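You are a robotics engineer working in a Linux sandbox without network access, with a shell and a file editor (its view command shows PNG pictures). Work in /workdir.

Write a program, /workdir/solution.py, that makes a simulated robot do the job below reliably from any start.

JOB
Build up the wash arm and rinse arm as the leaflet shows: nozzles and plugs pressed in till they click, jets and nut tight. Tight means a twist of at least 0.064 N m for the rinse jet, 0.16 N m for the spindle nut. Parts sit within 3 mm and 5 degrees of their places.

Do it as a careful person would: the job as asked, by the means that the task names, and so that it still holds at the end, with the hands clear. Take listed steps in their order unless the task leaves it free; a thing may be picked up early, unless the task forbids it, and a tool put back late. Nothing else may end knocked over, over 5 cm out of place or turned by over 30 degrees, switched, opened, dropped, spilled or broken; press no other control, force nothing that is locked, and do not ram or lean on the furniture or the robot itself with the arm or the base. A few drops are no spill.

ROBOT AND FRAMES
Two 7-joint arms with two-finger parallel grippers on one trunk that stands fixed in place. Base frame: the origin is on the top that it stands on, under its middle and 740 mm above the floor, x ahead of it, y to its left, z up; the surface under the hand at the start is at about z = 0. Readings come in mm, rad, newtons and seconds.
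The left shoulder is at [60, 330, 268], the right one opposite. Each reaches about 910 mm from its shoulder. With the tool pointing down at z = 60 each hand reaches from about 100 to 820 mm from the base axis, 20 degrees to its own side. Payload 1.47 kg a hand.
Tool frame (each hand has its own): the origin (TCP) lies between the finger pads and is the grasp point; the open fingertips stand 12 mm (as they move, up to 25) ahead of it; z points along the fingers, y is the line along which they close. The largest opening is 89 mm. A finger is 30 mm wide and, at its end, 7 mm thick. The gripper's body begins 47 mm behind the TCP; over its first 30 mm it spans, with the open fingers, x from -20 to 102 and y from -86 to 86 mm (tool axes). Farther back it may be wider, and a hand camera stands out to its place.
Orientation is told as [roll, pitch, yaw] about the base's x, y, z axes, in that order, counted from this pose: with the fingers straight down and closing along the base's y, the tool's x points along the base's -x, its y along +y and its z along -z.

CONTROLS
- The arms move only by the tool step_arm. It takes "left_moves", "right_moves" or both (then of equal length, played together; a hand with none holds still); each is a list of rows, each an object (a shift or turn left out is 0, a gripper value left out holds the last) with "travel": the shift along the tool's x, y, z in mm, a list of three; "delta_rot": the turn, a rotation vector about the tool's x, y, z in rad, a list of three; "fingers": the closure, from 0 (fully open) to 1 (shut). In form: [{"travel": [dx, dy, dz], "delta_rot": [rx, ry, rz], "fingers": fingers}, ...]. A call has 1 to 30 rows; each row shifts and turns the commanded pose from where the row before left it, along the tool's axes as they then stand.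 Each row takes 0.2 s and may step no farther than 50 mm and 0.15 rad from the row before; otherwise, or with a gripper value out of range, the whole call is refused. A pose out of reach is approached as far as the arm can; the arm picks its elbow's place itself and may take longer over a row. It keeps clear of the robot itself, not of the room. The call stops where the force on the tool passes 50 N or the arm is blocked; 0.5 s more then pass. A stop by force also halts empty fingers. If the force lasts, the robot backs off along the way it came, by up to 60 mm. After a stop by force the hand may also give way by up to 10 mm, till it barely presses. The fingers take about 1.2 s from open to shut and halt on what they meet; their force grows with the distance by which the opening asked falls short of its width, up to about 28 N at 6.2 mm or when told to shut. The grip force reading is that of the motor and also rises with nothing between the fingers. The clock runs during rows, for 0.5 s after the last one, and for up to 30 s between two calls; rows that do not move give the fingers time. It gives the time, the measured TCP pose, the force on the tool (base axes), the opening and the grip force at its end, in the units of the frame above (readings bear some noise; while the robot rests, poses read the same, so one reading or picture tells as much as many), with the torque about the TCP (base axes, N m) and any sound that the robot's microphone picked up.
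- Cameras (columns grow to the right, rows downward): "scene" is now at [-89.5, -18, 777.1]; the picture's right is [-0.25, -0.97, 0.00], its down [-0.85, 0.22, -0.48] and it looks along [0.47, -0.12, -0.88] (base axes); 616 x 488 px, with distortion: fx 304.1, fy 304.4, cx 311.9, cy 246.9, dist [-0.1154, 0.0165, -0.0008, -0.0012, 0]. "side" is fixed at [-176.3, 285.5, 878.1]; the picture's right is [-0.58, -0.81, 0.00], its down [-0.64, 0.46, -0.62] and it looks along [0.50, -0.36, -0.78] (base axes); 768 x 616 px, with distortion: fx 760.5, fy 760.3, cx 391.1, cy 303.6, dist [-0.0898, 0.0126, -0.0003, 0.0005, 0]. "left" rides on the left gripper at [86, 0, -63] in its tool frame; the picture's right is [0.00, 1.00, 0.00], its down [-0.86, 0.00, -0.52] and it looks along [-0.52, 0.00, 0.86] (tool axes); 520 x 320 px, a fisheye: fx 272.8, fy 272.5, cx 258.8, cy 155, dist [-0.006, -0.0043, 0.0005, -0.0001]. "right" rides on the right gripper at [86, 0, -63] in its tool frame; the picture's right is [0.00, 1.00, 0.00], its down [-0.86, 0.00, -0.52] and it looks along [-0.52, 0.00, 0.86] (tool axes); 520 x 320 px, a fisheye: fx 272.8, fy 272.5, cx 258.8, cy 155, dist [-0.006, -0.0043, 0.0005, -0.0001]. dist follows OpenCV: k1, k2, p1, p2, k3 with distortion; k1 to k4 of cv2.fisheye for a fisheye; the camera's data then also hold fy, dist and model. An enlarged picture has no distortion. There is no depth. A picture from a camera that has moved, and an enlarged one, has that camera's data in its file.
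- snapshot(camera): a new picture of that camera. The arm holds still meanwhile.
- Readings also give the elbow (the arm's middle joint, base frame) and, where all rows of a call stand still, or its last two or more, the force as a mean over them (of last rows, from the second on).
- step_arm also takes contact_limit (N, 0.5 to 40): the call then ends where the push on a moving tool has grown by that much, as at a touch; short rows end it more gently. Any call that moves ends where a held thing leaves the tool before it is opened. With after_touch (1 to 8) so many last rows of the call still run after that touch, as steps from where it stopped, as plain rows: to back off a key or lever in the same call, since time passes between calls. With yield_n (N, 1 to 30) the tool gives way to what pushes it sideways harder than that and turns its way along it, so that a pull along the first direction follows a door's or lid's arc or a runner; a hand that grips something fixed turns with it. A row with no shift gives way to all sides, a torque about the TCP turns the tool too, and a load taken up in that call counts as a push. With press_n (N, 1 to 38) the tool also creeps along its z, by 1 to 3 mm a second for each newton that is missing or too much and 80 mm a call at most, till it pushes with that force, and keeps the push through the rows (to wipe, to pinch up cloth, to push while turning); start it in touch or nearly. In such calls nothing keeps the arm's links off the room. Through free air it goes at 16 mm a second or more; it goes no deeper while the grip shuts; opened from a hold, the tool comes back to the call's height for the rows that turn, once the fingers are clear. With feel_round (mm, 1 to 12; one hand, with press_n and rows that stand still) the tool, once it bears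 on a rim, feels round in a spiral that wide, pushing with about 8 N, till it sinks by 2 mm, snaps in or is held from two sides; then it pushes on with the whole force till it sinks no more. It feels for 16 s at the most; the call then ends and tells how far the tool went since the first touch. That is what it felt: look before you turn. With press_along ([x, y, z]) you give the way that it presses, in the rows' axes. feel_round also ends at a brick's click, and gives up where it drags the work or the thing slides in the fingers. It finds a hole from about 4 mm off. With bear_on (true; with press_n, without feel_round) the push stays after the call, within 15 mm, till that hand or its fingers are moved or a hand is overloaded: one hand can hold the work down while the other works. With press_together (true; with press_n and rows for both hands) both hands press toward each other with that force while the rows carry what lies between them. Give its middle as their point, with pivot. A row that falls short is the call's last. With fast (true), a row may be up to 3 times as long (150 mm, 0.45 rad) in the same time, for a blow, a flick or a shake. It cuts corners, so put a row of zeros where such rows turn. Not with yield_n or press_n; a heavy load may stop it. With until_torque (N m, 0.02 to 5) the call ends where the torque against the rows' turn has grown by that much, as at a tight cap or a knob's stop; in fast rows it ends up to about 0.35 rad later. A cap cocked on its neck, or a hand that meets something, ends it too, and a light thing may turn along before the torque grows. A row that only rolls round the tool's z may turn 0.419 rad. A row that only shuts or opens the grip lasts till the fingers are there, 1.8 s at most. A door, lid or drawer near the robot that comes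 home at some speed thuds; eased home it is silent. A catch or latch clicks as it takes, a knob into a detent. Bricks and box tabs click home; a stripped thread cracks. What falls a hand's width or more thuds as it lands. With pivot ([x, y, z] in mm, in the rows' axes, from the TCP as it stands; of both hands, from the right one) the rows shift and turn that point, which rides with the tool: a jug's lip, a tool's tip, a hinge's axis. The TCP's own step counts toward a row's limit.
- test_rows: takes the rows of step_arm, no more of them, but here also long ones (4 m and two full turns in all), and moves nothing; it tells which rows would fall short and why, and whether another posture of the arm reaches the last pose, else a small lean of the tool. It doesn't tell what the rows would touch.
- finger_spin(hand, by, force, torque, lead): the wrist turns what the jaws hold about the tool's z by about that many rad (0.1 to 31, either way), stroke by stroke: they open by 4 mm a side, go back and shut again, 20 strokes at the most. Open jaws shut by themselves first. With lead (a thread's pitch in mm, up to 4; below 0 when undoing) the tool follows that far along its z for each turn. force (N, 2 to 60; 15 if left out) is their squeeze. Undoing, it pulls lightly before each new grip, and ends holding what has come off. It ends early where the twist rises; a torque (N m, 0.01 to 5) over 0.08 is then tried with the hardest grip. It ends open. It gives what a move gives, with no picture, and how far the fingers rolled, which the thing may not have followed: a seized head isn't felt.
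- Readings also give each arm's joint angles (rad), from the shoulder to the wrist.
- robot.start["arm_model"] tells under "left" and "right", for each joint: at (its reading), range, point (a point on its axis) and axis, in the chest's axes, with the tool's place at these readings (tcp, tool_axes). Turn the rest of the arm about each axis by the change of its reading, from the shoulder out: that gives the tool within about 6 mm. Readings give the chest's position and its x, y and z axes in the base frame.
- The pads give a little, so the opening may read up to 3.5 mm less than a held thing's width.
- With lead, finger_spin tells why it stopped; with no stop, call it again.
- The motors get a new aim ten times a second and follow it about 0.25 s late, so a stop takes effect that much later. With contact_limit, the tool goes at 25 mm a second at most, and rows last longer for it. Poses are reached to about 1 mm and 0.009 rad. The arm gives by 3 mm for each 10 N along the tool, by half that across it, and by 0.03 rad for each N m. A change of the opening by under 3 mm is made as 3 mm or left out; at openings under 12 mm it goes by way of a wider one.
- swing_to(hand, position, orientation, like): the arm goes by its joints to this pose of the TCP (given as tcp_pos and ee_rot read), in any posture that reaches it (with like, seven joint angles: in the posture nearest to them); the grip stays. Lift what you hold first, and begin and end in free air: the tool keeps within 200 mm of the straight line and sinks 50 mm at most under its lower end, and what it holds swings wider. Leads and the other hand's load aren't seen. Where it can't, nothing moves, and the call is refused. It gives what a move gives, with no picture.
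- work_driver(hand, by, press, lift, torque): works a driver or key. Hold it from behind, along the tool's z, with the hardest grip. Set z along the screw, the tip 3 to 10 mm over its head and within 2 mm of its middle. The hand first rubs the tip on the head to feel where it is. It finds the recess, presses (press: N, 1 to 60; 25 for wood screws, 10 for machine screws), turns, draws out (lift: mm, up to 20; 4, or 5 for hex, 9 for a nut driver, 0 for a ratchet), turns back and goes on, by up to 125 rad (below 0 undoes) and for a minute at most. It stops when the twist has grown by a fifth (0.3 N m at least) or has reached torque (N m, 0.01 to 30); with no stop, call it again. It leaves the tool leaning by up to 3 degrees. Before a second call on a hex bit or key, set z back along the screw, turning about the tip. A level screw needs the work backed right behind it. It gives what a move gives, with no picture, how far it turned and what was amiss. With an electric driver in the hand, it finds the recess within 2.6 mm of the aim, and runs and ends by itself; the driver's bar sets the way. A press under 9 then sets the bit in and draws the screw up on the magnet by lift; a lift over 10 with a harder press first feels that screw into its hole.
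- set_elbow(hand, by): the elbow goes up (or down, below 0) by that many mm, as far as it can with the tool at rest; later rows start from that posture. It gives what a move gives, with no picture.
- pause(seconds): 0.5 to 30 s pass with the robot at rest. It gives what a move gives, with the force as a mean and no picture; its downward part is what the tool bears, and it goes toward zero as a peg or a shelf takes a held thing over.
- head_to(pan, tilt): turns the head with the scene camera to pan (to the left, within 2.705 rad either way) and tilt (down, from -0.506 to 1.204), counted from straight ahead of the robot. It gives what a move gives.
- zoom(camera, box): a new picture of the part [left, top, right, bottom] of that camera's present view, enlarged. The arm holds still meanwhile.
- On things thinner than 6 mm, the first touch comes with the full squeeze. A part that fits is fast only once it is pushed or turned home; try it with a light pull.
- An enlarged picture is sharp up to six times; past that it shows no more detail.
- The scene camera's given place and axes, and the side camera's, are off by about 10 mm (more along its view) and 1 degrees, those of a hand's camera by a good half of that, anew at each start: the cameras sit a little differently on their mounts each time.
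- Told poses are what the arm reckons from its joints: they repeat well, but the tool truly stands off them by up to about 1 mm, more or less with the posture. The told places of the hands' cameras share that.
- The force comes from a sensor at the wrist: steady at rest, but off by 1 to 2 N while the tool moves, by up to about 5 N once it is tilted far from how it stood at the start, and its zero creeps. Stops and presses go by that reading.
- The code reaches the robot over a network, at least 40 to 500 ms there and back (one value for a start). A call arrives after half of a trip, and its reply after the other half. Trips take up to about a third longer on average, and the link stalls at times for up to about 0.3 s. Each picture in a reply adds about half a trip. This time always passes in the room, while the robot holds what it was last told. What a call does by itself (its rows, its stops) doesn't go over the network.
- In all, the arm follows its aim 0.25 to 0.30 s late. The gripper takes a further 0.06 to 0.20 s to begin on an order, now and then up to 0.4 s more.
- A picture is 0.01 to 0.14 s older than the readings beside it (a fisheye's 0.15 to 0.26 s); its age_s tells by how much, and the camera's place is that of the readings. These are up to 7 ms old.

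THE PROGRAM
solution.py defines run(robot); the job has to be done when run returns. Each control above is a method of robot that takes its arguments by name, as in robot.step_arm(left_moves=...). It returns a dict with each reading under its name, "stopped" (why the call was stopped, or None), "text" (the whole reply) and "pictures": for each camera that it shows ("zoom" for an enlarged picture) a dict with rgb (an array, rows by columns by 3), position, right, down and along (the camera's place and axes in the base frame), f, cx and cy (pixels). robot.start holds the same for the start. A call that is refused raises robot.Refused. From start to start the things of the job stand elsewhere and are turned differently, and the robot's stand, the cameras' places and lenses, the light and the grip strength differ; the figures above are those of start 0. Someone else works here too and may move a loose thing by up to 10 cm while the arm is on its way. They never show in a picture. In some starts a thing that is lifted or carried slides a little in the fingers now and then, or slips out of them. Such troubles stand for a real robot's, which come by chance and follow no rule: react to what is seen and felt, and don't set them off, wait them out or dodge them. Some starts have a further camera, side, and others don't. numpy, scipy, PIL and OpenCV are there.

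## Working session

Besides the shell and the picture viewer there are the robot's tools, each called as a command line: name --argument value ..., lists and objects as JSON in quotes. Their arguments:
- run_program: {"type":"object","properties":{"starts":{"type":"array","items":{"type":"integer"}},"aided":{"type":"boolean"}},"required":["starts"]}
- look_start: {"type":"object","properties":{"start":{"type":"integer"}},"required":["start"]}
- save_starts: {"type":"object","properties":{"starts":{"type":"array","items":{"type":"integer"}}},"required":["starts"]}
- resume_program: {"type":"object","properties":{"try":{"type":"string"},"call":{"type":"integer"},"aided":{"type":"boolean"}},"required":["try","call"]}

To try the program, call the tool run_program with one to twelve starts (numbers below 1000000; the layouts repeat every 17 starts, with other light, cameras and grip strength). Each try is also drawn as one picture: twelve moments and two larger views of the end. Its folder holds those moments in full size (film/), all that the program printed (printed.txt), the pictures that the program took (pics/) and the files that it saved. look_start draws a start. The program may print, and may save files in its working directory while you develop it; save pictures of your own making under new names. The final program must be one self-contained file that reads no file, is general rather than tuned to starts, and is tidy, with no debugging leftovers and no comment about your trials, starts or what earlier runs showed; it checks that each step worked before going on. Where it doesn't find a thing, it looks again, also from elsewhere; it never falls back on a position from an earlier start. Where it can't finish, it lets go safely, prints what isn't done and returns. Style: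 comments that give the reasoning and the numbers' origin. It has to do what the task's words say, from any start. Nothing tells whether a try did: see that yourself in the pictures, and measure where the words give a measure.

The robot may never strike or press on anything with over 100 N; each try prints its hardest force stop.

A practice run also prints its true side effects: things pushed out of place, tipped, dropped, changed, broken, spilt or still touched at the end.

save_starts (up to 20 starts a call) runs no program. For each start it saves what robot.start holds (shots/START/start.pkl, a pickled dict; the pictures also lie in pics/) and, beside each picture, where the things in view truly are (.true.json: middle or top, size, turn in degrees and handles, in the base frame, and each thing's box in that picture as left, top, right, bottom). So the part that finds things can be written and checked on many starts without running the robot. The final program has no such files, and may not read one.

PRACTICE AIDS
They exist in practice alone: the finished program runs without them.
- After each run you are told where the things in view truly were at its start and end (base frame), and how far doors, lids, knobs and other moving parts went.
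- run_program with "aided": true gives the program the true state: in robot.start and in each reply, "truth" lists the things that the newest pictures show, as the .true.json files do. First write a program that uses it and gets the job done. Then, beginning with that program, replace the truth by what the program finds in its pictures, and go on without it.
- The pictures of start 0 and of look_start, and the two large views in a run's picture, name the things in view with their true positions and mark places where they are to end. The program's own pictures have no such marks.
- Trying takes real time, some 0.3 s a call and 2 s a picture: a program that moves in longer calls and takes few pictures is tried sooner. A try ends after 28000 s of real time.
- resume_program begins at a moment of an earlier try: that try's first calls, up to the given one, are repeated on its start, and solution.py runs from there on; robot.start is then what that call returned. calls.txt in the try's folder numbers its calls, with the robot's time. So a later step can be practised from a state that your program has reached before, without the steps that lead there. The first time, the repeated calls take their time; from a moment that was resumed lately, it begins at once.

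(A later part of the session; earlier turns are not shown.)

View /tmp/v.png

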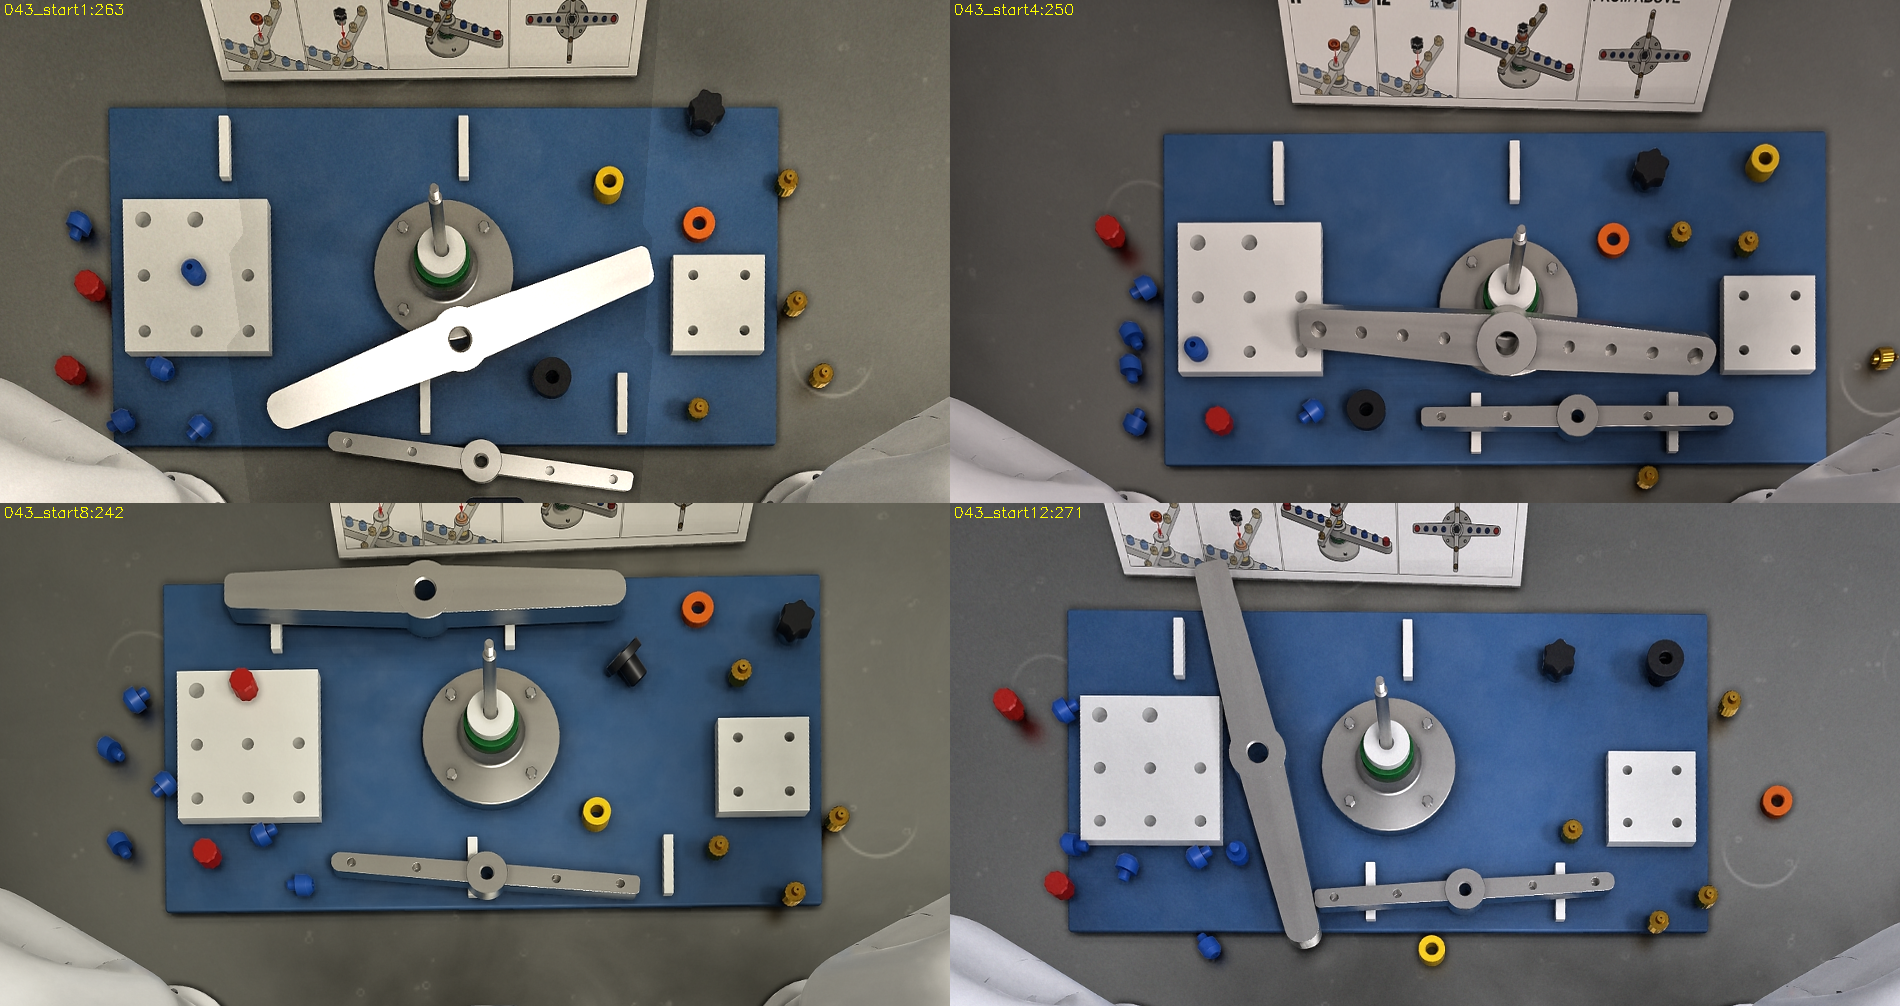

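```bash
cd /workdir && cat src/00_head.py src/10_geometry.py src/30_bench.py src/35_parts.py
```

```text
"""Builds up the wash arm and the rinse arm on their manifold, in the leaflet's order.

The hands' cameras are calibrated on the racks and the head's camera on the mat. The head surveys the bench, and a
hand's camera then measures each part by fitting its outline. A part that lies on its side or its head is stood up
first. Rings and arms are centred on the spindle by touch. Nozzles and plugs are pressed in till they click, and the
jets are turned to a torque, while the other hand holds the arm; the nut comes last. Each step is checked by sight,
force or sound, and after trouble it is tried again from a fresh look.

Lengths are in mm, forces in N and angles in rad unless degrees are named. Places are in the base frame.
"""
from collections import namedtuple
from contextlib import suppress
from functools import lru_cache
from itertools import islice, product, takewhile

import cv2
import numpy as np
from scipy import fft, ndimage
from scipy.optimize import least_squares
from scipy.spatial.transform import Rotation

HANDS = ("left", "right")
OTHER = {"left": "right", "right": "left"}
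UP = np.array([0.0, 0.0, 1.0])
TOOL_DOWN = np.diag([-1.0, 1.0, -1.0])


class Trouble(Exception):
    """A step didn't work out; it may be tried again after a fresh look."""


class NoWay(Trouble):
    """No posture or path was found; nothing has moved."""


class Dropped(Trouble):
    """A part has left the fingers."""


# A picture that makes no sense may show up as an error in the numerics; that too calls for a fresh look.
SETBACKS = (Trouble, ValueError, IndexError, cv2.error)


# ---------------------------------------------------------------- geometry

def norm(v):
    return np.linalg.norm(v, axis=-1)


def unit(v):
    v = np.asarray(v, float)
    return v / np.maximum(norm(v), 1e-12)[..., None]


def level(v):
    return np.asarray(v) * [1.0, 1.0, 0.0]


def wrap(angle, period=2 * np.pi):
    return (angle + period / 2) % period - period / 2


def heading(v):
    return np.arctan2(v[1], v[0])


def toward(angle):
    return np.array([np.cos(angle), np.sin(angle), 0.0])


def angle_between(a, b):
    return np.arccos(np.clip(unit(a) @ unit(b), -1, 1))


def turn(vector):
    return cv2.Rodrigues(np.array(vector, float))[0]


def turn_of(matrix):
    return Rotation.from_matrix(matrix).as_rotvec()


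def shortest_turn(a, b):
    """The least rotation that takes direction a to direction b."""
    axis = np.cross(unit(a), unit(b))
    if norm(axis) < 1e-9:
        axis = np.cross(a, np.eye(3)[np.argmin(np.abs(a))])
    return turn(unit(axis) * angle_between(a, b))


def about_z(a):
    c, s = np.cos(a), np.sin(a)
    m = np.zeros(np.shape(a) + (3, 3))
    m[..., 0, 0], m[..., 0, 1], m[..., 1, 0], m[..., 1, 1], m[..., 2, 2] = c, -s, s, c, 1
    return m


def about_y(a):
    c, s = np.cos(a), np.sin(a)
    m = np.zeros(np.shape(a) + (3, 3))
    m[..., 0, 0], m[..., 0, 2], m[..., 2, 0], m[..., 2, 2], m[..., 1, 1] = c, s, -s, c, 1
    return m


def aim(yaw, pitch=0.0, roll=0.0):
    """Tool axes, from degrees. At 0 the fingers point down and the camera looks forward;
    a pitch above 0 swings the fingers forward and the camera down, one below 0 lifts the camera."""
    yaw, pitch, roll = np.radians([yaw, pitch, roll])
    return about_z(yaw) @ about_y(-pitch) @ turn([roll, 0, 0]) @ TOOL_DOWN


class Pose:
    """A place p and axes R (as columns). Calling it takes points from its frame to the outer one."""

    def __init__(self, p, R=None):
        self.p = np.array(p, float)
        self.R = np.eye(3) if R is None else np.array(R, float)

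    def __call__(self, points):
        return np.asarray(points, float) @ self.R.T + self.p

    def __mul__(self, other):
        return Pose(self(other.p), self.R @ other.R)

    def __add__(self, shift):
        return Pose(self.p + shift, self.R)

    def local(self, points):
        return (np.asarray(points, float) - self.p) @ self.R

    def inverse(self):
        return Pose(-self.R.T @ self.p, self.R.T)

    def turned(self, rotation, pivot):
        return Pose(pivot + rotation @ (self.p - pivot), rotation @ self.R)

    x = property(lambda self: self.R[:, 0])
    y = property(lambda self: self.R[:, 1])
    z = property(lambda self: self.R[:, 2])


class Solid:
    """A box, or a cylinder along z, between the corners low and high in the frame of a pose."""

    def __init__(self, low, high, pose=None, cylinder=False):
        low, high = np.array(low, float), np.array(high, float)
        self.pose = (pose or Pose([0, 0, 0])) * Pose((low + high) / 2)
        self.half, self.cylinder = np.abs(high - low) / 2, cylinder

    def moved(self, pose):
        return Solid(-self.half, self.half, pose * self.pose, self.cylinder)

    def grown(self, margin):
        return Solid(-self.half - margin, self.half + margin, self.pose, self.cylinder)

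    def extent(self):
        """Half its size along each of the base's axes."""
        return np.abs(self.pose.R) @ self.half

    def top(self):
        return self.pose.p[2] + self.extent()[2]

    def distance(self, points):
        """Signed distance of points from the surface."""
        c = np.abs(self.pose.local(points))
        if self.cylinder:
            d = [np.hypot(c[..., 0], c[..., 1]) - self.half[0], c[..., 2] - self.half[2]]
        else:
            d = [c[..., i] - self.half[i] for i in range(3)]
        return np.sqrt(sum(np.maximum(e, 0) ** 2 for e in d)) + np.minimum(np.maximum.reduce(d), 0)

    def outward(self, point):
        """The direction from the surface to a point."""
        return unit(self.distance(point + np.eye(3)) - self.distance(point - np.eye(3)))

    def skin(self, spacing):
        """Points all over the surface."""
        grid = np.stack(np.meshgrid(*[np.linspace(-1, 1, 2 + int(2 * h / spacing)) for h in self.half]), -1).reshape(-1, 3)
        grid = grid[np.abs(grid).max(1) > 0.999]
        if self.cylinder:
            grid[:, :2] = unit(grid[:, :2]) * np.abs(grid[:, :2]).max(1, keepdims=True)
        return self.pose(grid * self.half)


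BALL = unit(Solid([-1, -1, -1], [1, 1, 1]).skin(0.9))      # points all over a ball of radius 1


def cylinder(radius, low, high, pose=None):
    return Solid([-radius, -radius, low], [radius, radius, high], pose, True)


def nearest(solids, point):
    return min(solids, key=lambda solid: solid.distance(point))


def gap(points, solids):
    """The distances of points from the nearest of the solids."""
    return np.min([solid.distance(points) for solid in solids], 0)


def apart(points, solids, least):
    """Whether all points are at least so far from all solids."""
    points = points.reshape(-1, 3)
    low, high = points.min(0) - least, points.max(0) + least
    for solid in solids:
        reach = solid.extent()
        if (solid.pose.p - reach < high).all() and (solid.pose.p + reach > low).all():
            near = points[points[:, 2] < solid.pose.p[2] + reach[2] + least]
            if solid.distance(near).min() < least:
                return False
    return True


# ---------------------------------------------------------------- the bench

MAT_TOP, RACK_TOP, SOCKET_FLOOR = 8.0, 20.0, 10.0       # a part in a rack's hole sits with its lower end at the last
CLUTTER_TOP = 44.0      # no loose part stands higher than this

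# What is fixed, in the frame of the mat (origin on the table under its middle), measured in calibrated pictures.
MAT = Solid([-170, -340, 0], [170, 340, MAT_TOP])
RACKS = {"left": Solid([-80, 176, MAT_TOP], [70, 320, RACK_TOP]), "right": Solid([-80, -322, MAT_TOP], [15, -230, RACK_TOP])}
RESTS = [Solid([x - 31, y - 5, MAT_TOP], [x + 31, y + 5, 16]) for x, y in ((-130, 20), (-130, -180), (122, 218), (122, -18))]
TABLE = Solid([-900, -1500, -100], [900, 900, 0])
SURROUNDINGS = [
    Solid([-1500, 601.5, -100], [900, 900, 2000]),                                  # the wall on the left
    Solid([420, -1500, -100], [900, 900, 2000]),                                    # the wall ahead
    Solid([0, -225, -5], [200, 225, 315], Pose([188, 0, 0], about_y(0.52))),        # the leaflet on its stand
    Solid([-400, -1500, 0], [300, -630, 400])]                                      # the next work place
# The head's mast between the arms, in the base frame: the plate that sticks out ahead, the foot, the pole and the head.
MAST = [Solid([-160, -28, 106], [81, 28, 124]), cylinder(52, 0, 106), Solid([-220, -50, 0], [25, 50, 760]),
        Solid([-260, -110, 700], [-20, 110, 950])]


# ---------------------------------------------------------------- the parts

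def ramp(value, low, high):
    return np.clip((value - low) / (high - low), 0, 1)


def ratio(rgb, a, b):
    """The log ratio of two channels: it hardly changes between light and shade. The 8 calms the grain in the dark."""
    return np.log((rgb[..., a] + 8) / (rgb[..., b] + 8))


# How like a colour each pixel is, from 0 to 1, in pictures balanced so that the racks' white is 200.
def bluish(rgb):        # the mat
    return ramp(ratio(rgb, 2, 0), 0.25, 0.6)


def not_bluish(rgb):
    return 1 - bluish(rgb)


def blue(rgb):          # blue over green is 0.4 for the mat and 0.7 for a nozzle
    return ramp(ratio(rgb, 2, 1), 0.47, 0.62)


def red(rgb):           # red over green is 0.2 to 0.4 for yellow and brass, 0.7 for orange and 1.3 for red; less in glare
    return ramp(ratio(rgb, 0, 1), 0.25, 0.55) * ramp(ratio(rgb, 1, 2), 0.6, 0.35)


def orange(rgb):
    return ramp(ratio(rgb, 0, 1), 0.3, 0.55) * ramp(ratio(rgb, 1, 2), 0.15, 0.4)


def golden(rgb):        # brass turns olive where it mirrors the mat
    return ramp(np.abs(ratio(rgb, 0, 1) - 0.1), 0.52, 0.4) * ramp(ratio(rgb, 1, 2), 0.1, 0.45) * ramp(ratio(rgb, 0, 2), -0.1, 0.2)


def green(rgb):
    return ramp(ratio(rgb, 1, 0), 0.25, 0.55) * ramp(ratio(rgb, 1, 2), 0.0, 0.2)


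def black(rgb):
    return ramp(rgb.max(-1), 85, 45) * ramp(np.abs(ratio(rgb, 2, 0)), 0.55, 0.3)


def white(rgb):
    return ramp(rgb.min(-1), 110, 150)


def lathe(profile, at=(0, 0, 0), count=36):
    """Points on a body of revolution, from pairs of radius and height."""
    angles = np.linspace(0, 2 * np.pi, count, endpoint=False)
    return np.concatenate([np.c_[r * np.cos(angles), r * np.sin(angles), np.full(count, h)] for r, h in profile]) + at


def slab(quarter, *heights):
    """Points on a prism, from a quarter of its outline."""
    return np.array([[i * x, j * y, h] for x, y in quarter for i in (1, -1) for j in (1, -1) for h in heights], float)


def end_face(body, side):
    return body[side * body[:, 2] > (side * body[:, 2]).max() - 0.1]


class Feature:
    """Edges to look for: the outline of convex bodies, less what lies behind `front`. `signal` tells the colour
    inside it. With `facing` (+1 or -1) it is a face that shows only from that end of the part."""

    def __init__(self, bodies, signal=None, spacing=1.0, facing=0, front=()):
        self.bodies, self.signal, self.spacing, self.facing, self.front = list(bodies), signal, spacing, facing, list(front)


# Where the fingers can take a part: the middle along its x and z, half the length along z, and the width.
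Band = namedtuple("Band", "x z half width")


class Kind:
    """One kind of part. Its frame has z up along its axis when it is fitted, and the origin in the middle of the
    band that the fingers take it by. Heights are given from its lower end. `bodies` are convex, the main one first."""

    def __init__(self, name, count, colour, band, width, bodies, bore=0.0):
        self.name, self.count, self.colour, self.width, self.bore = name, count, colour, width, bore
        self.middle, self.band = np.mean(band), (band[1] - band[0]) / 2
        self.bodies = [(body if isinstance(body, np.ndarray) else lathe(body)) - UP * self.middle for body in bodies]
        self.points = np.concatenate(self.bodies)
        self.top, self.radius = self.points[:, 2].max(), norm(self.points).max()
        self.solids = [cylinder(norm(b[:, :2]).max(), b[:, 2].min(), b[:, 2].max()) for b in self.bodies]
        self.core = self.solids     # what the hand that grips it has to stay out of
        self.balls = np.array([[0, 0, 0, self.radius]])
        # How far along z the middle of its outline lies.
        self.bulk = np.average([s.pose.p[2] for s in self.solids], weights=[s.half[0] * s.half[2] for s in self.solids])
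        self.bands = [Band(0, 0, self.band, width)]
        self.features = [Feature(self.bodies, colour)]
        for side in (1, -1):
            ends = [(side * body[:, 2]).max() for body in self.bodies]
            beyond = [body for body, end in zip(self.bodies, ends) if end > ends[0]]
            self.features += [Feature([end_face(self.bodies[0], side)], facing=side, front=beyond)]
            self.features += [Feature([end_face(body, side)], facing=side) for body in beyond]
            if bore:
                self.features += [Feature([lathe([(bore / 2, side * (max(ends) - 0.8))])], facing=side)]


class Bar(Kind):
    """A spray arm: a bar along x with holes, and a hub. Its polished sides mirror what is round them, so only the
    edges of its top faces are looked for."""

    def __init__(self, name, quarter, bar, hub, bore, holes):
        super().__init__(name, 1, None, (0, hub[1]), hub[0], [slab(quarter, *bar), [(hub[0] / 2, 0), (hub[0] / 2, hub[1])]], bore)
        self.face, self.half_widths = bar[1] - self.middle, np.array(quarter, float)
        self.rims = {side * x: lathe([(size / 2, self.face)], [side * x, 0, 0]) for x, size in holes for side in (1, -1)}
        self.solids[0] = Solid(self.bodies[0].min(0), self.bodies[0].max(0))
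        waist = [1, quarter[1][1] / quarter[0][1], 1]      # the bar tapers
        self.core = [Solid(self.bodies[0].min(0) * waist, self.bodies[0].max(0) * waist), self.solids[1]]
        self.balls = np.array([[x, 0, 0, hub[0] / 2] for x in np.linspace(-0.92, 0.92, 15) * quarter[-1][0]])
        self.features = [Feature([end_face(self.bodies[0], 1)], spacing=4, front=self.bodies[1:]),
                         Feature(self.rims.values(), spacing=1.5), Feature([end_face(self.bodies[1], 1)], spacing=2),
                         Feature([lathe([(bore / 2, self.top - 0.8)])], spacing=1.5)]

    def band_at(self, reach, half=None):
        """The bar's sides at some distance from the hub, or only their top `2 * half` mm."""
        half = half or self.solids[0].half[2]
        return Band(reach, self.face - half, half, round(2 * float(np.interp(abs(reach) - FINGER_HALF, *self.half_widths.T)), 1))


def washer(name, colour, outer, bore, height):
    return Kind(name, 1, colour, (0, height), outer, [[(outer / 2, 0), (outer / 2, height)]], bore)


# All sizes in mm, measured in enlarged pictures of calibrated cameras and by gripping.
SEAL = washer("seal ring", green, 54, 35, 8)
THRUST = washer("thrust washer", white, 46, 13, 8)
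SPACER = washer("spacer sleeve", golden, 28, 13, 16)
TOP_WASHER = washer("top washer", orange, 32, 13, 8)
BUSH = Kind("bearing bush", 1, black, (22, 31), 38, [[(19, 22.3), (19, 30.7)], [(9, 0), (10, 1), (10, 22.3)]], 13)
NOZZLE = Kind("wash nozzle", 6, blue, (10, 21.5), 20.8, [[(10.4, 10), (10.4, 21.5), (6, 26)], [(3.6, 0), (5.1, 1.5), (5.1, 10)]])
PLUG = Kind("end plug", 2, red, (10.5, 25), 25, [[(12.1, 10.5), (12.1, 24.6), (10.7, 26)], [(5.5, 0), (7, 1.5), (7, 10.5)]])
JET = Kind("rinse jet", 4, golden, (8.5, 19.5), 21,
           [[(10.4, 8.5), (10.4, 19), (9, 20.5)], [(3, 0), (4, 2.5), (4, 8.5)], [(4.8, 20.5), (4, 25)]])
NUT = Kind("spindle nut", 1, black, (12.5, 25), 35.7, [[(17.8, 12.5), (17.8, 25)], [(11.5, 0), (11.5, 12.5)]])
for stemmed in (BUSH, NOZZLE, PLUG, JET, NUT):      # the second body is the stem
    stemmed.bands.append(Band(0, stemmed.solids[1].pose.p[2], stemmed.solids[1].half[2] - 1, 2 * stemmed.solids[1].half[0]))
LOBES = [(12.1, 7), (17.4, 1.9)]        # the nut's knob is a star: three bars with pointed ends and a chamfered top
STAR = [np.r_[slab(LOBES, -6, 5.6), slab(0.95 * np.array(LOBES), 6.4)] @ about_z(k * np.pi / 3) for k in range(3)]
NUT.features = [Feature(STAR, black)] + [Feature([end_face(b, side) for b in STAR], facing=side) for side in (1, -1)]
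WASH_ARM = Bar("wash arm", [(0, 24), (185, 17.6), (192, 15), (197.5, 9), (199.5, 0)], (0, 20), (58, 26), 21,
               [(60, 11), (100, 11), (140, 11), (180, 14.6)])
RINSE_ARM = Bar("rinse arm", [(0, 11.2), (145.5, 9.6), (150.5, 8), (153.5, 4.5), (154.5, 0)], (3, 15), (42, 18), 13,
                [(70, 9), (135, 9)])
ARMS = (WASH_ARM, RINSE_ARM)
# The rinse arm weighs 1.6 N and can be carried by its bar. The wash arm weighs 3.7 N, and tips in such a grip.
RINSE_ARM.bands += [RINSE_ARM.band_at(side * reach) for reach in (40, 70, 100, 135) for side in (1, -1)]
SMALL_KINDS = (SEAL, THRUST, SPACER, TOP_WASHER, BUSH, NOZZLE, PLUG, JET, NUT)

# The manifold's origin is on the table under its axis, so its heights are those of the base frame.
MANIFOLD = Kind("manifold", 1, None, (0, 0), 140, [
    [(69.4, 8), (69.4, 19.3)], [(34.4, 28.8), (30, 39)], [(16.5, 39), (16.5, 46), (15, 47.5)], [(6, 48), (6, 132.4)],
    [(4, 132.4), (4, 145.5), (3.2, 146.4)]])
MANIFOLD.solids += [cylinder(62.5, 19, 25), cylinder(48, 19, 29)]       # the bolts' heads, and the foot's slope
MANIFOLD.features = [Feature([lathe([(69.4, 19.3)], count=90)], spacing=3, front=MANIFOLD.bodies[1:]),
                     Feature([lathe([(5.4, 24.1)], 57 * toward(np.pi / 4 + k * np.pi / 2)) for k in range(4)], spacing=2,
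                             front=MANIFOLD.bodies[1:]),
                     Feature([lathe([(30, 39.2)], count=60)], spacing=2, front=MANIFOLD.bodies[2:]),
                     Feature(MANIFOLD.bodies[3:], spacing=1.5)]


class Part:
    """A part where it was last seen or put. `close` tells that a hand's camera has measured it there."""

    def __init__(self, kind, pose, share=1.0, close=False):
        self.kind, self.pose, self.share, self.close = kind, pose, share, close
        self.carried = []       # the parts that are fitted to it

    def move(self, pose):
        for part in self.carried:
            part.move(pose * self.pose.inverse() * part.pose)
        self.pose = pose

    def blend(self, pose):
        """Goes halfway to a new finding, where that is no surer than the earlier ones."""
        self.move(Pose((self.pose.p + pose.p) / 2, turn(turn_of(pose.R @ self.pose.R.T) / 2) @ self.pose.R))

    def heights(self):
        z = self.pose(self.kind.points)[:, 2]
        return z.min(), z.max()

    def bounds(self):
        """Solids that surely hold the part. From the head alone, it isn't sure which way a turned part lies."""
        if self.close or self.kind in ARMS or len(self.kind.bodies) == 1:
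            return [solid.grown(1 if self.close else 4) for solid in self.solids()]
        low, high = self.heights()
        return [cylinder(self.kind.radius + 3, low - 4, high + 5, Pose(level(self.pose.p)))]

    def bodies(self):
        return [self.pose(body) for body in self.kind.bodies]

    def solids(self):
        return [solid.moved(self.pose) for solid in self.kind.solids]

    def skin(self, spacing):
        return np.concatenate([solid.skin(spacing) for solid in self.solids()])

    def tilt(self):
        return np.degrees(angle_between(self.pose.z, UP))

    def __repr__(self):  #DEV
        return f"{self.kind.name.split()[-1] if self.kind in (NOZZLE, PLUG, JET, NUT, BUSH) else self.kind.name.split()[0]}{np.round(self.pose.p, 1)} t{self.tilt():.0f} a{np.degrees(heading(self.pose.z if self.tilt() > 30 and self.tilt() < 150 else self.pose.x)):.0f} s{self.share:.2f}{'' if self.close else '?'}"  #DEV
```

```bash
cd /workdir && cat src/50_vision.py
```

```text
# ---------------------------------------------------------------- pictures

class Camera:
    """A camera's lens, and what calibration adds: its true seat on the mount and the colour of its white."""

    def __init__(self, name, data):
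        self.name, self.size = name, data["rgb"].shape[1::-1]
        self.matrix = np.array([[data["f"], 0, data["cx"]], [0, data["fy"], data["cy"]], [0, 0, 1]])
        self.distortion, self.fisheye = np.array(data["dist"], float), data["model"] == "fisheye"
        self.mount, self.white = Pose([0, 0, 0]), np.ones(3)

    def pixels(self, points):
        """Where points, given in the camera's frame, fall in its plain (distorted) view."""
        project = cv2.fisheye.projectPoints if self.fisheye else cv2.projectPoints
        return project(points.reshape(-1, 1, 3), np.zeros(3), np.zeros(3), self.matrix, self.distortion)[0].reshape(-1, 2)


def told_pose(data):
    u, _, vt = np.linalg.svd(np.stack([data["right"], data["down"], data["along"]], 1))
    return Pose(data["position"], u @ vt)


class Picture:
    """A picture without distortion. `hidden` marks the pixels that the robot itself covers."""

    def __init__(self, rgb, pose, f, centre):
        self.rgb, self.pose, self.f, self.centre = rgb, pose, f, np.array(centre, float)
        self.hidden = np.zeros(rgb.shape[:2], np.uint8)

    def project(self, points):
        c = self.pose.local(points)
        return self.f * c[..., :2] / np.maximum(c[..., 2:], 1.0) + self.centre

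    def rays(self, uv):
        return np.concatenate([(uv - self.centre) / self.f, np.ones(np.shape(uv)[:-1] + (1,))], -1) @ self.pose.R.T

    def hit(self, uv, z):
        """Where the lines of sight meet the level z."""
        rays = self.rays(np.asarray(uv, float))
        return self.pose.p + rays * (z - self.pose.p[2]) / rays[..., 2:]

    def scale(self, point):
        """Pixels per mm at a point."""
        return self.f / max(self.pose.local(point)[2], 1.0)

    @staticmethod
    def sample(image, uv, outside=0):
        uv = uv.astype(np.float32)
        return cv2.remap(image, uv[..., 0], uv[..., 1], cv2.INTER_LINEAR, borderValue=outside)

    def cover(self, bodies, margin):
        """`hidden`, and with it the pixels of convex bodies (each a set of points), widened by so many pixels."""
        mask = self.hidden.copy()
        for points in bodies:
            points = points[self.pose.local(points)[:, 2] > 8]
            if len(points) > 2:
                hull = cv2.convexHull(self.project(points).clip(-8000, 8000).astype(np.int32))
                cv2.fillConvexPoly(mask, hull, 255)
                cv2.polylines(mask, [hull], True, 255, 1 + 2 * int(margin))
        return mask

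    def shows(self, uv, mask):
        return self.sample(mask, uv[None], 255)[0] == 0 if len(uv) else np.zeros(0, bool)


def overhead(pictures, low, high, scale):
    """Joins pictures taken from one place into one that looks straight down from there, so that things on the
    table have the same size all over it: `scale` pixels per mm, between the corners low and high."""
    eye = pictures[0].pose.p
    whole = Picture(np.zeros((int((high[0] - low[0]) * scale), int((high[1] - low[1]) * scale), 3), np.float32),
                    Pose(eye, [[0, -1, 0], [-1, 0, 0], [0, 0, -1]]), eye[2] * scale,
                    [(high[1] - eye[1]) * scale, (high[0] - eye[0]) * scale])
    table = whole.hit(np.moveaxis(np.indices(whole.hidden.shape)[::-1], 0, -1), 0.0)
    best = np.zeros(whole.hidden.shape)
    for picture in pictures:
        uv = picture.project(table)
        depth = np.minimum(uv, np.array(picture.hidden.shape[::-1]) - 1 - uv).min(-1)
        chosen = (depth > best) & (picture.sample(picture.hidden, uv) == 0)
        whole.rgb[chosen], best[chosen] = picture.sample(picture.rgb, uv)[chosen], depth[chosen]
    whole.hidden[best == 0] = 255
    return whole


def find_rectangle(picture, signal, size, z, middle, span, yaws):
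    """The pose of the level rectangle, within `span` of a place, that holds most of a signal and has least of it round."""
    step, best = 2.0, (-np.inf, None)
    along = np.arange(-span - max(size) / 2 - 20, span + max(size) / 2 + 20, step)
    grid = np.stack(np.meshgrid(along, along, [0], indexing="ij"), -1)[:, :, 0]
    inner, outer = [tuple(2 * int((s + extra) / step / 2) + 1 for s in size[::-1]) for extra in (0, 30)]
    for yaw in yaws:
        frame = Pose([middle[0], middle[1], z], about_z(yaw))
        uv = picture.project(frame(grid))
        value = (signal(picture.sample(picture.rgb, uv)) - 0.5) * (picture.sample(picture.hidden, uv, 255) == 0)
        score = 2 * cv2.boxFilter(value, -1, inner, normalize=False) - cv2.boxFilter(value, -1, outer, normalize=False)
        score[np.abs(grid).max(-1) > span] = -np.inf
        if score.max() > best[0]:
            best = score.max(), Pose(frame(grid.reshape(-1, 3)[score.argmax()]), frame.R)
    return best[1]


# ---------------------------------------------------------------- fitting outlines

def outline(picture, feature, pose, spacing):
    """Points on a feature's outline, `spacing` pixels apart, and their outward normals in the picture."""
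    hulls = []
    for body in feature.bodies + feature.front:
        points = pose(body)
        uv = picture.project(points)
        order = cv2.convexHull(uv.astype(np.float32), returnPoints=False).ravel()
        sides = uv[np.r_[order[1:], order[0]]] - uv[order]
        hulls.append((points[order], uv[order], unit(sides[:, ::-1] * [1, -1]), norm(sides)))
    found, normals = [], []
    for i, (corners, _, outward, lengths) in enumerate(hulls[:len(feature.bodies)]):
        ends = np.cumsum(lengths)
        along = np.arange(spacing / 2, min(ends[-1], 8000), spacing)
        k = np.searchsorted(ends, along)
        points = corners[k] + (1 - (ends[k] - along) / lengths[k])[:, None] * (corners[(k + 1) % len(corners)] - corners[k])
        uv, free = picture.project(points), np.ones(len(k), bool)
        for _, other, other_outward, _ in hulls[:i] + hulls[i + 1:]:
            free &= (uv @ other_outward.T - (other * other_outward).sum(1)).max(1) > 1.5
        found.append(points[free])
        normals.append(outward[k][free])
    return np.concatenate(found), np.concatenate(normals)


def both_sides(profiles):
    """The means over the three pixels before and the three after each place along profiles."""
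    sums = np.cumsum(profiles, 1) / 3
    return sums[:, 4:-6] - sums[:, 1:-9], sums[:, 8:-2] - sums[:, 5:-5]


def find_edges(picture, signal, uv, normals, reach):
    """Looks along each normal, `reach` pixels either way, for the sharpest step: shadows and mirror images on the
    table are blurred. A step that leaves the signal's colour is preferred, but glare can wash any colour out.
    The edge is put at the middle of the change, as blur doesn't shift that. Gives the places and the steps."""
    along = np.arange(-reach - 5, reach + 6)
    colours = picture.sample(picture.rgb, uv[:, None] + along[:, None] * normals[:, None])
    inner, outer = both_sides(np.sqrt(colours))
    drop = np.sqrt(norm(inner - outer) / 5)
    if signal:
        inner, outer = both_sides(signal(colours))
        drop = drop * (0.8 + 0.6 * (inner - outer))
    best = (drop * (1 - 0.3 * (along[5:-5] / reach) ** 2)).argmax(1)
    rows, near = np.arange(len(uv))[:, None], best[:, None] + np.arange(2, 9)
    change = ((colours[rows, near + 1] - colours[rows, near - 1]) ** 2).sum(-1) ** 1.5 + 1e-6
    return uv + ((change * along[near]).sum(1) / change.sum(1))[:, None] * normals, drop[rows[:, 0], best]


class Edges:
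    """Edges found in a picture for points of a model. Each edge and the camera span a plane that its point has to lie in."""

    def __init__(self, picture, mask, pose, features, reach, floor):
        self.eye, scale = picture.pose.p, picture.scale(pose.p)
        points, planes, drops = [np.zeros((0, 3))], [np.zeros((0, 3))], [np.zeros(0)]
        end_on = unit(self.eye - pose.p) @ pose.z
        for feature in features:
            if feature.facing and feature.facing * end_on < 0.2:
                continue
            found, normals = outline(picture, feature, pose, max(feature.spacing * scale, 2.5))
            uv = picture.project(found)
            shown = picture.shows(uv + 4 * normals, mask) & picture.shows(uv - 4 * normals, mask) & (found[:, 2] > floor)
            if shown.any():
                uv, drop = find_edges(picture, feature.signal, uv[shown], normals[shown], max(2, int(reach * scale)))
                points.append(pose.local(found[shown]))
                planes.append(unit(np.cross(picture.rays(uv), picture.rays(uv + normals[shown, ::-1] * [-1, 1]))))
                drops.append(drop)
        self.points, self.planes = np.concatenate(points), np.concatenate(planes)
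        self.weights = ramp(np.concatenate(drops), 0.25, 0.5)

    def misses(self, pose):
        return ((pose(self.points) - self.eye) * self.planes).sum(1)


def stiffness(shift, twist, axes=np.eye(3)):
    """How firmly a pose is known, from its likely errors along (mm) and about (rad) three axes."""
    spread = np.r_[np.broadcast_to(shift, 3), np.broadcast_to(twist, 3)]
    both = np.kron(np.eye(2), axes)
    return both @ np.diag(spread ** -2.0) @ both.T


def upright(shift, twist):
    """The firmness of a thing that stands at a known height, and can only slide and turn."""
    return stiffness([shift, shift, 0.01], [0.001, 0.001, twist])


def fit(views, features, start, firmness, reaches=(5, 2.5, 1.2, 0.8), floor=-np.inf):
    """Moves a model from `start` till its outlines lie on the edges in the views (pairs of picture and mask).
    What lies under the level `floor` is hidden. Gives the pose, the share of the outline that has an edge on it, and the edges."""
    pose = start
    for reach in reaches:
        edges = [Edges(picture, mask, pose, features, reach, floor) for picture, mask in views]
        planes, weights = np.concatenate([e.planes for e in edges]), np.concatenate([e.weights for e in edges])
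        if len(weights) < 8:
            return start, 0.0, edges
        noise = max(0.15, reach / 4)
        for _ in range(4):
            misses = np.concatenate([e.misses(pose) for e in edges])
            slopes = np.c_[planes, np.cross(np.concatenate([e.points for e in edges]) @ pose.R.T, planes)]
            # Neighbouring edges err together, so that about six of them tell as much as a single one would.
            weighted = slopes.T * weights / (noise ** 2 + misses ** 2) / 6
            off = np.r_[pose.p - start.p, turn_of(pose.R @ start.R.T)]
            step = -np.linalg.solve(weighted @ slopes + firmness, weighted @ misses + firmness @ off)
            pose = Pose(pose.p + step[:3], turn(step[3:]) @ pose.R)
    misses = np.concatenate([e.misses(pose) for e in edges])
    return pose, float(np.mean(weights / (1 + (misses / (0.3 + 0.3 * reaches[-1])) ** 4))), edges


def fit_widely(views, features, start, firmness, reaches, floor=-np.inf):
    """Like `fit`, without the edges. Shiny steel has false edges near the true ones, so where the fit is poor
    it is begun again from poses that are drawn as widely as the firmness allows."""
    pose, share, _ = fit(views, features, start, firmness, reaches, floor)
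    if share < 0.6:
        draws = np.random.default_rng(0).multivariate_normal(np.zeros(6), 2 * np.linalg.inv(firmness), 50)
        fits = [fit(views, features, Pose(start.p + d[:3], turn(d[3:]) @ start.R), firmness, reaches, floor) for d in draws]
        best = max(fits, key=lambda entry: entry[1])
        if best[1] > max(0.55, share + 0.1):
            return best[:2]
    return pose, share


# ---------------------------------------------------------------- recognising parts

def peaks(score, least, apart):
    """The pixels where a score is highest within a distance, the highest first."""
    rows, columns = np.nonzero((score > least) & (score == ndimage.maximum_filter(score, 1 + 2 * int(apart * 0.7))))
    kept = []
    for k in np.argsort(-score[rows, columns]):
        uv = np.array([columns[k], rows[k]], float)
        if all(norm(uv - other) > apart for other in kept):
            kept.append(uv)
    return kept


def blobs(flat, kind):
    """Lines of sight to the patches of a kind's colour and size in an overhead picture."""
    radius = min(kind.width / 2, 25) * flat.f / (flat.pose.p[2] - 20)
    reach = int(radius * 1.5) + 1
    distance = np.hypot(*np.mgrid[-reach:reach + 1, -reach:reach + 1]) / radius
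    inside = ramp(distance, 1.05, 0.8) * (distance > 0.9 * kind.bore / kind.width)
    around = (distance > 1.15) & (distance < 1.5)
    template = (inside / inside.sum() - 0.6 * around / around.sum()).astype(np.float32)
    rgb = flat.rgb
    if kind.colour is black:        # against its own background, as the table is dark in places and glares in others
        background = cv2.medianBlur(rgb.max(-1).clip(0, 255).astype(np.uint8), 4 * int(radius) + 1)
        rgb = rgb * (105 / np.clip(background, 60, 150).astype(np.float32))[..., None]
    score = cv2.filter2D(kind.colour(rgb) * (flat.hidden == 0), -1, template, borderType=cv2.BORDER_CONSTANT)
    return peaks(score, 0.36, 1.3 * radius)


def search_outline(flat, kind, z, yaws):
    """The likeliest level poses of a steel part, whose origin lies at about the height z, by matching the
    directions of its edges all over an overhead picture. Directions are doubled, so that the sign doesn't count."""
    shade = np.sqrt(flat.rgb)
    field = ((cv2.Sobel(shade, -1, 1, 0) + 1j * cv2.Sobel(shade, -1, 0, 1)) ** 2).sum(-1)
    field *= ramp(np.sqrt(np.abs(field)), 1, 5) / (np.abs(field) + 1e-6) * (cv2.dilate(flat.hidden, np.ones((5, 5))) == 0)
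    size = [fft.next_fast_len(n + 120) for n in field.shape]
    spectrum = fft.fft2(ndimage.gaussian_filter(field, 1.0).astype(np.complex64), size)
    face, found = kind.bodies[0][:, 2].max(), []
    for yaw in yaws:
        template, pose = np.zeros(size, np.complex64), Pose(flat.hit([0, 0], z + face), about_z(yaw))
        for feature in kind.features[:2]:
            points, normals = outline(flat, Feature(body * [1, 1, 0] for body in feature.bodies), pose, 1.0)
            u, v = flat.project(points).round().astype(int).T
            template[v, u] = (normals @ [1, 1j]) ** 2
        score = fft.ifft2(spectrum * fft.fft2(template).conj()).real[:field.shape[0], :field.shape[1]]
        v, u = np.unravel_index(score.argmax(), score.shape)
        found.append((score[v, u] / np.abs(template).sum(), Pose(flat.hit([u, v], z + face) - face * UP, pose.R)))
    return [pose for _, pose in sorted(found, key=lambda entry: -entry[0])[:5]]


def rest_on(kind, axes, place, floor):
    """The pose in which a part with these axes touches the level `floor`."""
    return Pose([place[0], place[1], floor - (kind.points @ axes[2]).min()], axes)


def tilted(*tilts):
    return [about_z(k * np.pi / 6) @ about_y(np.radians(tilt)) for tilt in tilts for k in range(12)]


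def attitudes(kind):
    """The ways in which a part may lie. One with a stem lies on the side of its head, but the bush tips on to
    its stem, by atan(9 / 22), and a jet may also rest on its spout, by atan(5 / 4.5)."""
    upright = [about_z(k * np.pi / 9) for k in range(3 if kind is NUT else 1)]
    if len(kind.bodies) == 1:
        return upright + [about_z(k * np.pi / 4) @ about_y(np.pi / 2) for k in range(4 if kind is SPACER else 0)]
    return upright + [about_y(np.pi) @ axes for axes in upright] + tilted(*{BUSH: [68], JET: [90, 138]}.get(kind, [90]))


def coloured(picture, mask, part):
    """How far a part's outline is filled with its colour: 0.7 or more for a real one, little for a fit to stray edges."""
    uv = picture.project(np.concatenate([0.7 * body + 0.3 * body.mean(0) for body in part.bodies()]))
    uv = uv[picture.shows(uv, mask)]
    return part.kind.colour(picture.sample(picture.rgb, uv[None])).mean() if len(uv) else 0.0


def recognise(views, kind, sight, floors):
    """The best fit of a kind of part on a line of sight (a picture and a pixel). It is first tried in each way that it
    can rest on one of the levels `floors`. It is then let free, as it may lean on something."""
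    def refit(part, height, tilt, reaches):
        spin = 0.25 if kind is NUT or abs(part.pose.z[2]) < 0.9 else tilt
        in_socket = SOCKET_FLOOR in floors and part.pose.z[2] > 0.99 and abs(part.pose.p[2] - kind.middle - SOCKET_FLOOR) < 1.5
        return Part(kind, *fit(views, kind.features, part.pose, stiffness([4, 4, height], [tilt, tilt, spin]), reaches,
                               RACK_TOP if in_socket else -np.inf)[:2], close)

    def best(parts, count=1):
        return sorted(parts, key=lambda part: -part.share)[:count]

    def rested(ways, offsets=(0,)):
        for axes in ways:
            for floor in floors:
                if floor != SOCKET_FLOOR or (axes[2, 2] > 0.99 and kind in (NOZZLE, PLUG, JET)):
                    middle = sight[0].hit(sight[1], rest_on(kind, axes, np.zeros(2), floor)(kind.bulk * UP)[2])
                    for offset in offsets:
                        yield refit(Part(kind, Pose(middle - kind.bulk * axes[:, 2] + offset, axes)), 0.05, 0.002,
                                    (0.25 * kind.width, 0.13 * kind.width, 1.5))

    close = len(views) > 1
    resting = list(rested(attitudes(kind)))
    if kind.colour is black and best(resting)[0].share < 0.65:      # its shadow may have drawn the line of sight aside
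        resting += rested(attitudes(kind), [0.22 * kind.width * toward(k * np.pi / 3) for k in range(6)])
    # The arm's own reckoning is off by up to 1 mm, so the height is not held quite fast.
    fine = (1.5, 1, 0.8, 0.8) if close else (2, 1.5, 1.5)
    part = best(refit(part, 0.12, 0.002, fine) for part in best(resting, 3))[0]
    if part.share > (0.9 if close else 0.7):
        return part
    starts = best(resting, 4)
    if close and part.share < 0.75:
        starts += best(rested(tilted(30, 60, 120, 150)), 5)
    leaning = best(refit(part, 3 if close else 1, 0.2, (5, 4, 3) + fine) for part in starts)[0]
    return leaning if leaning.share > part.share + 0.25 * (1.05 - part.share) else part
```

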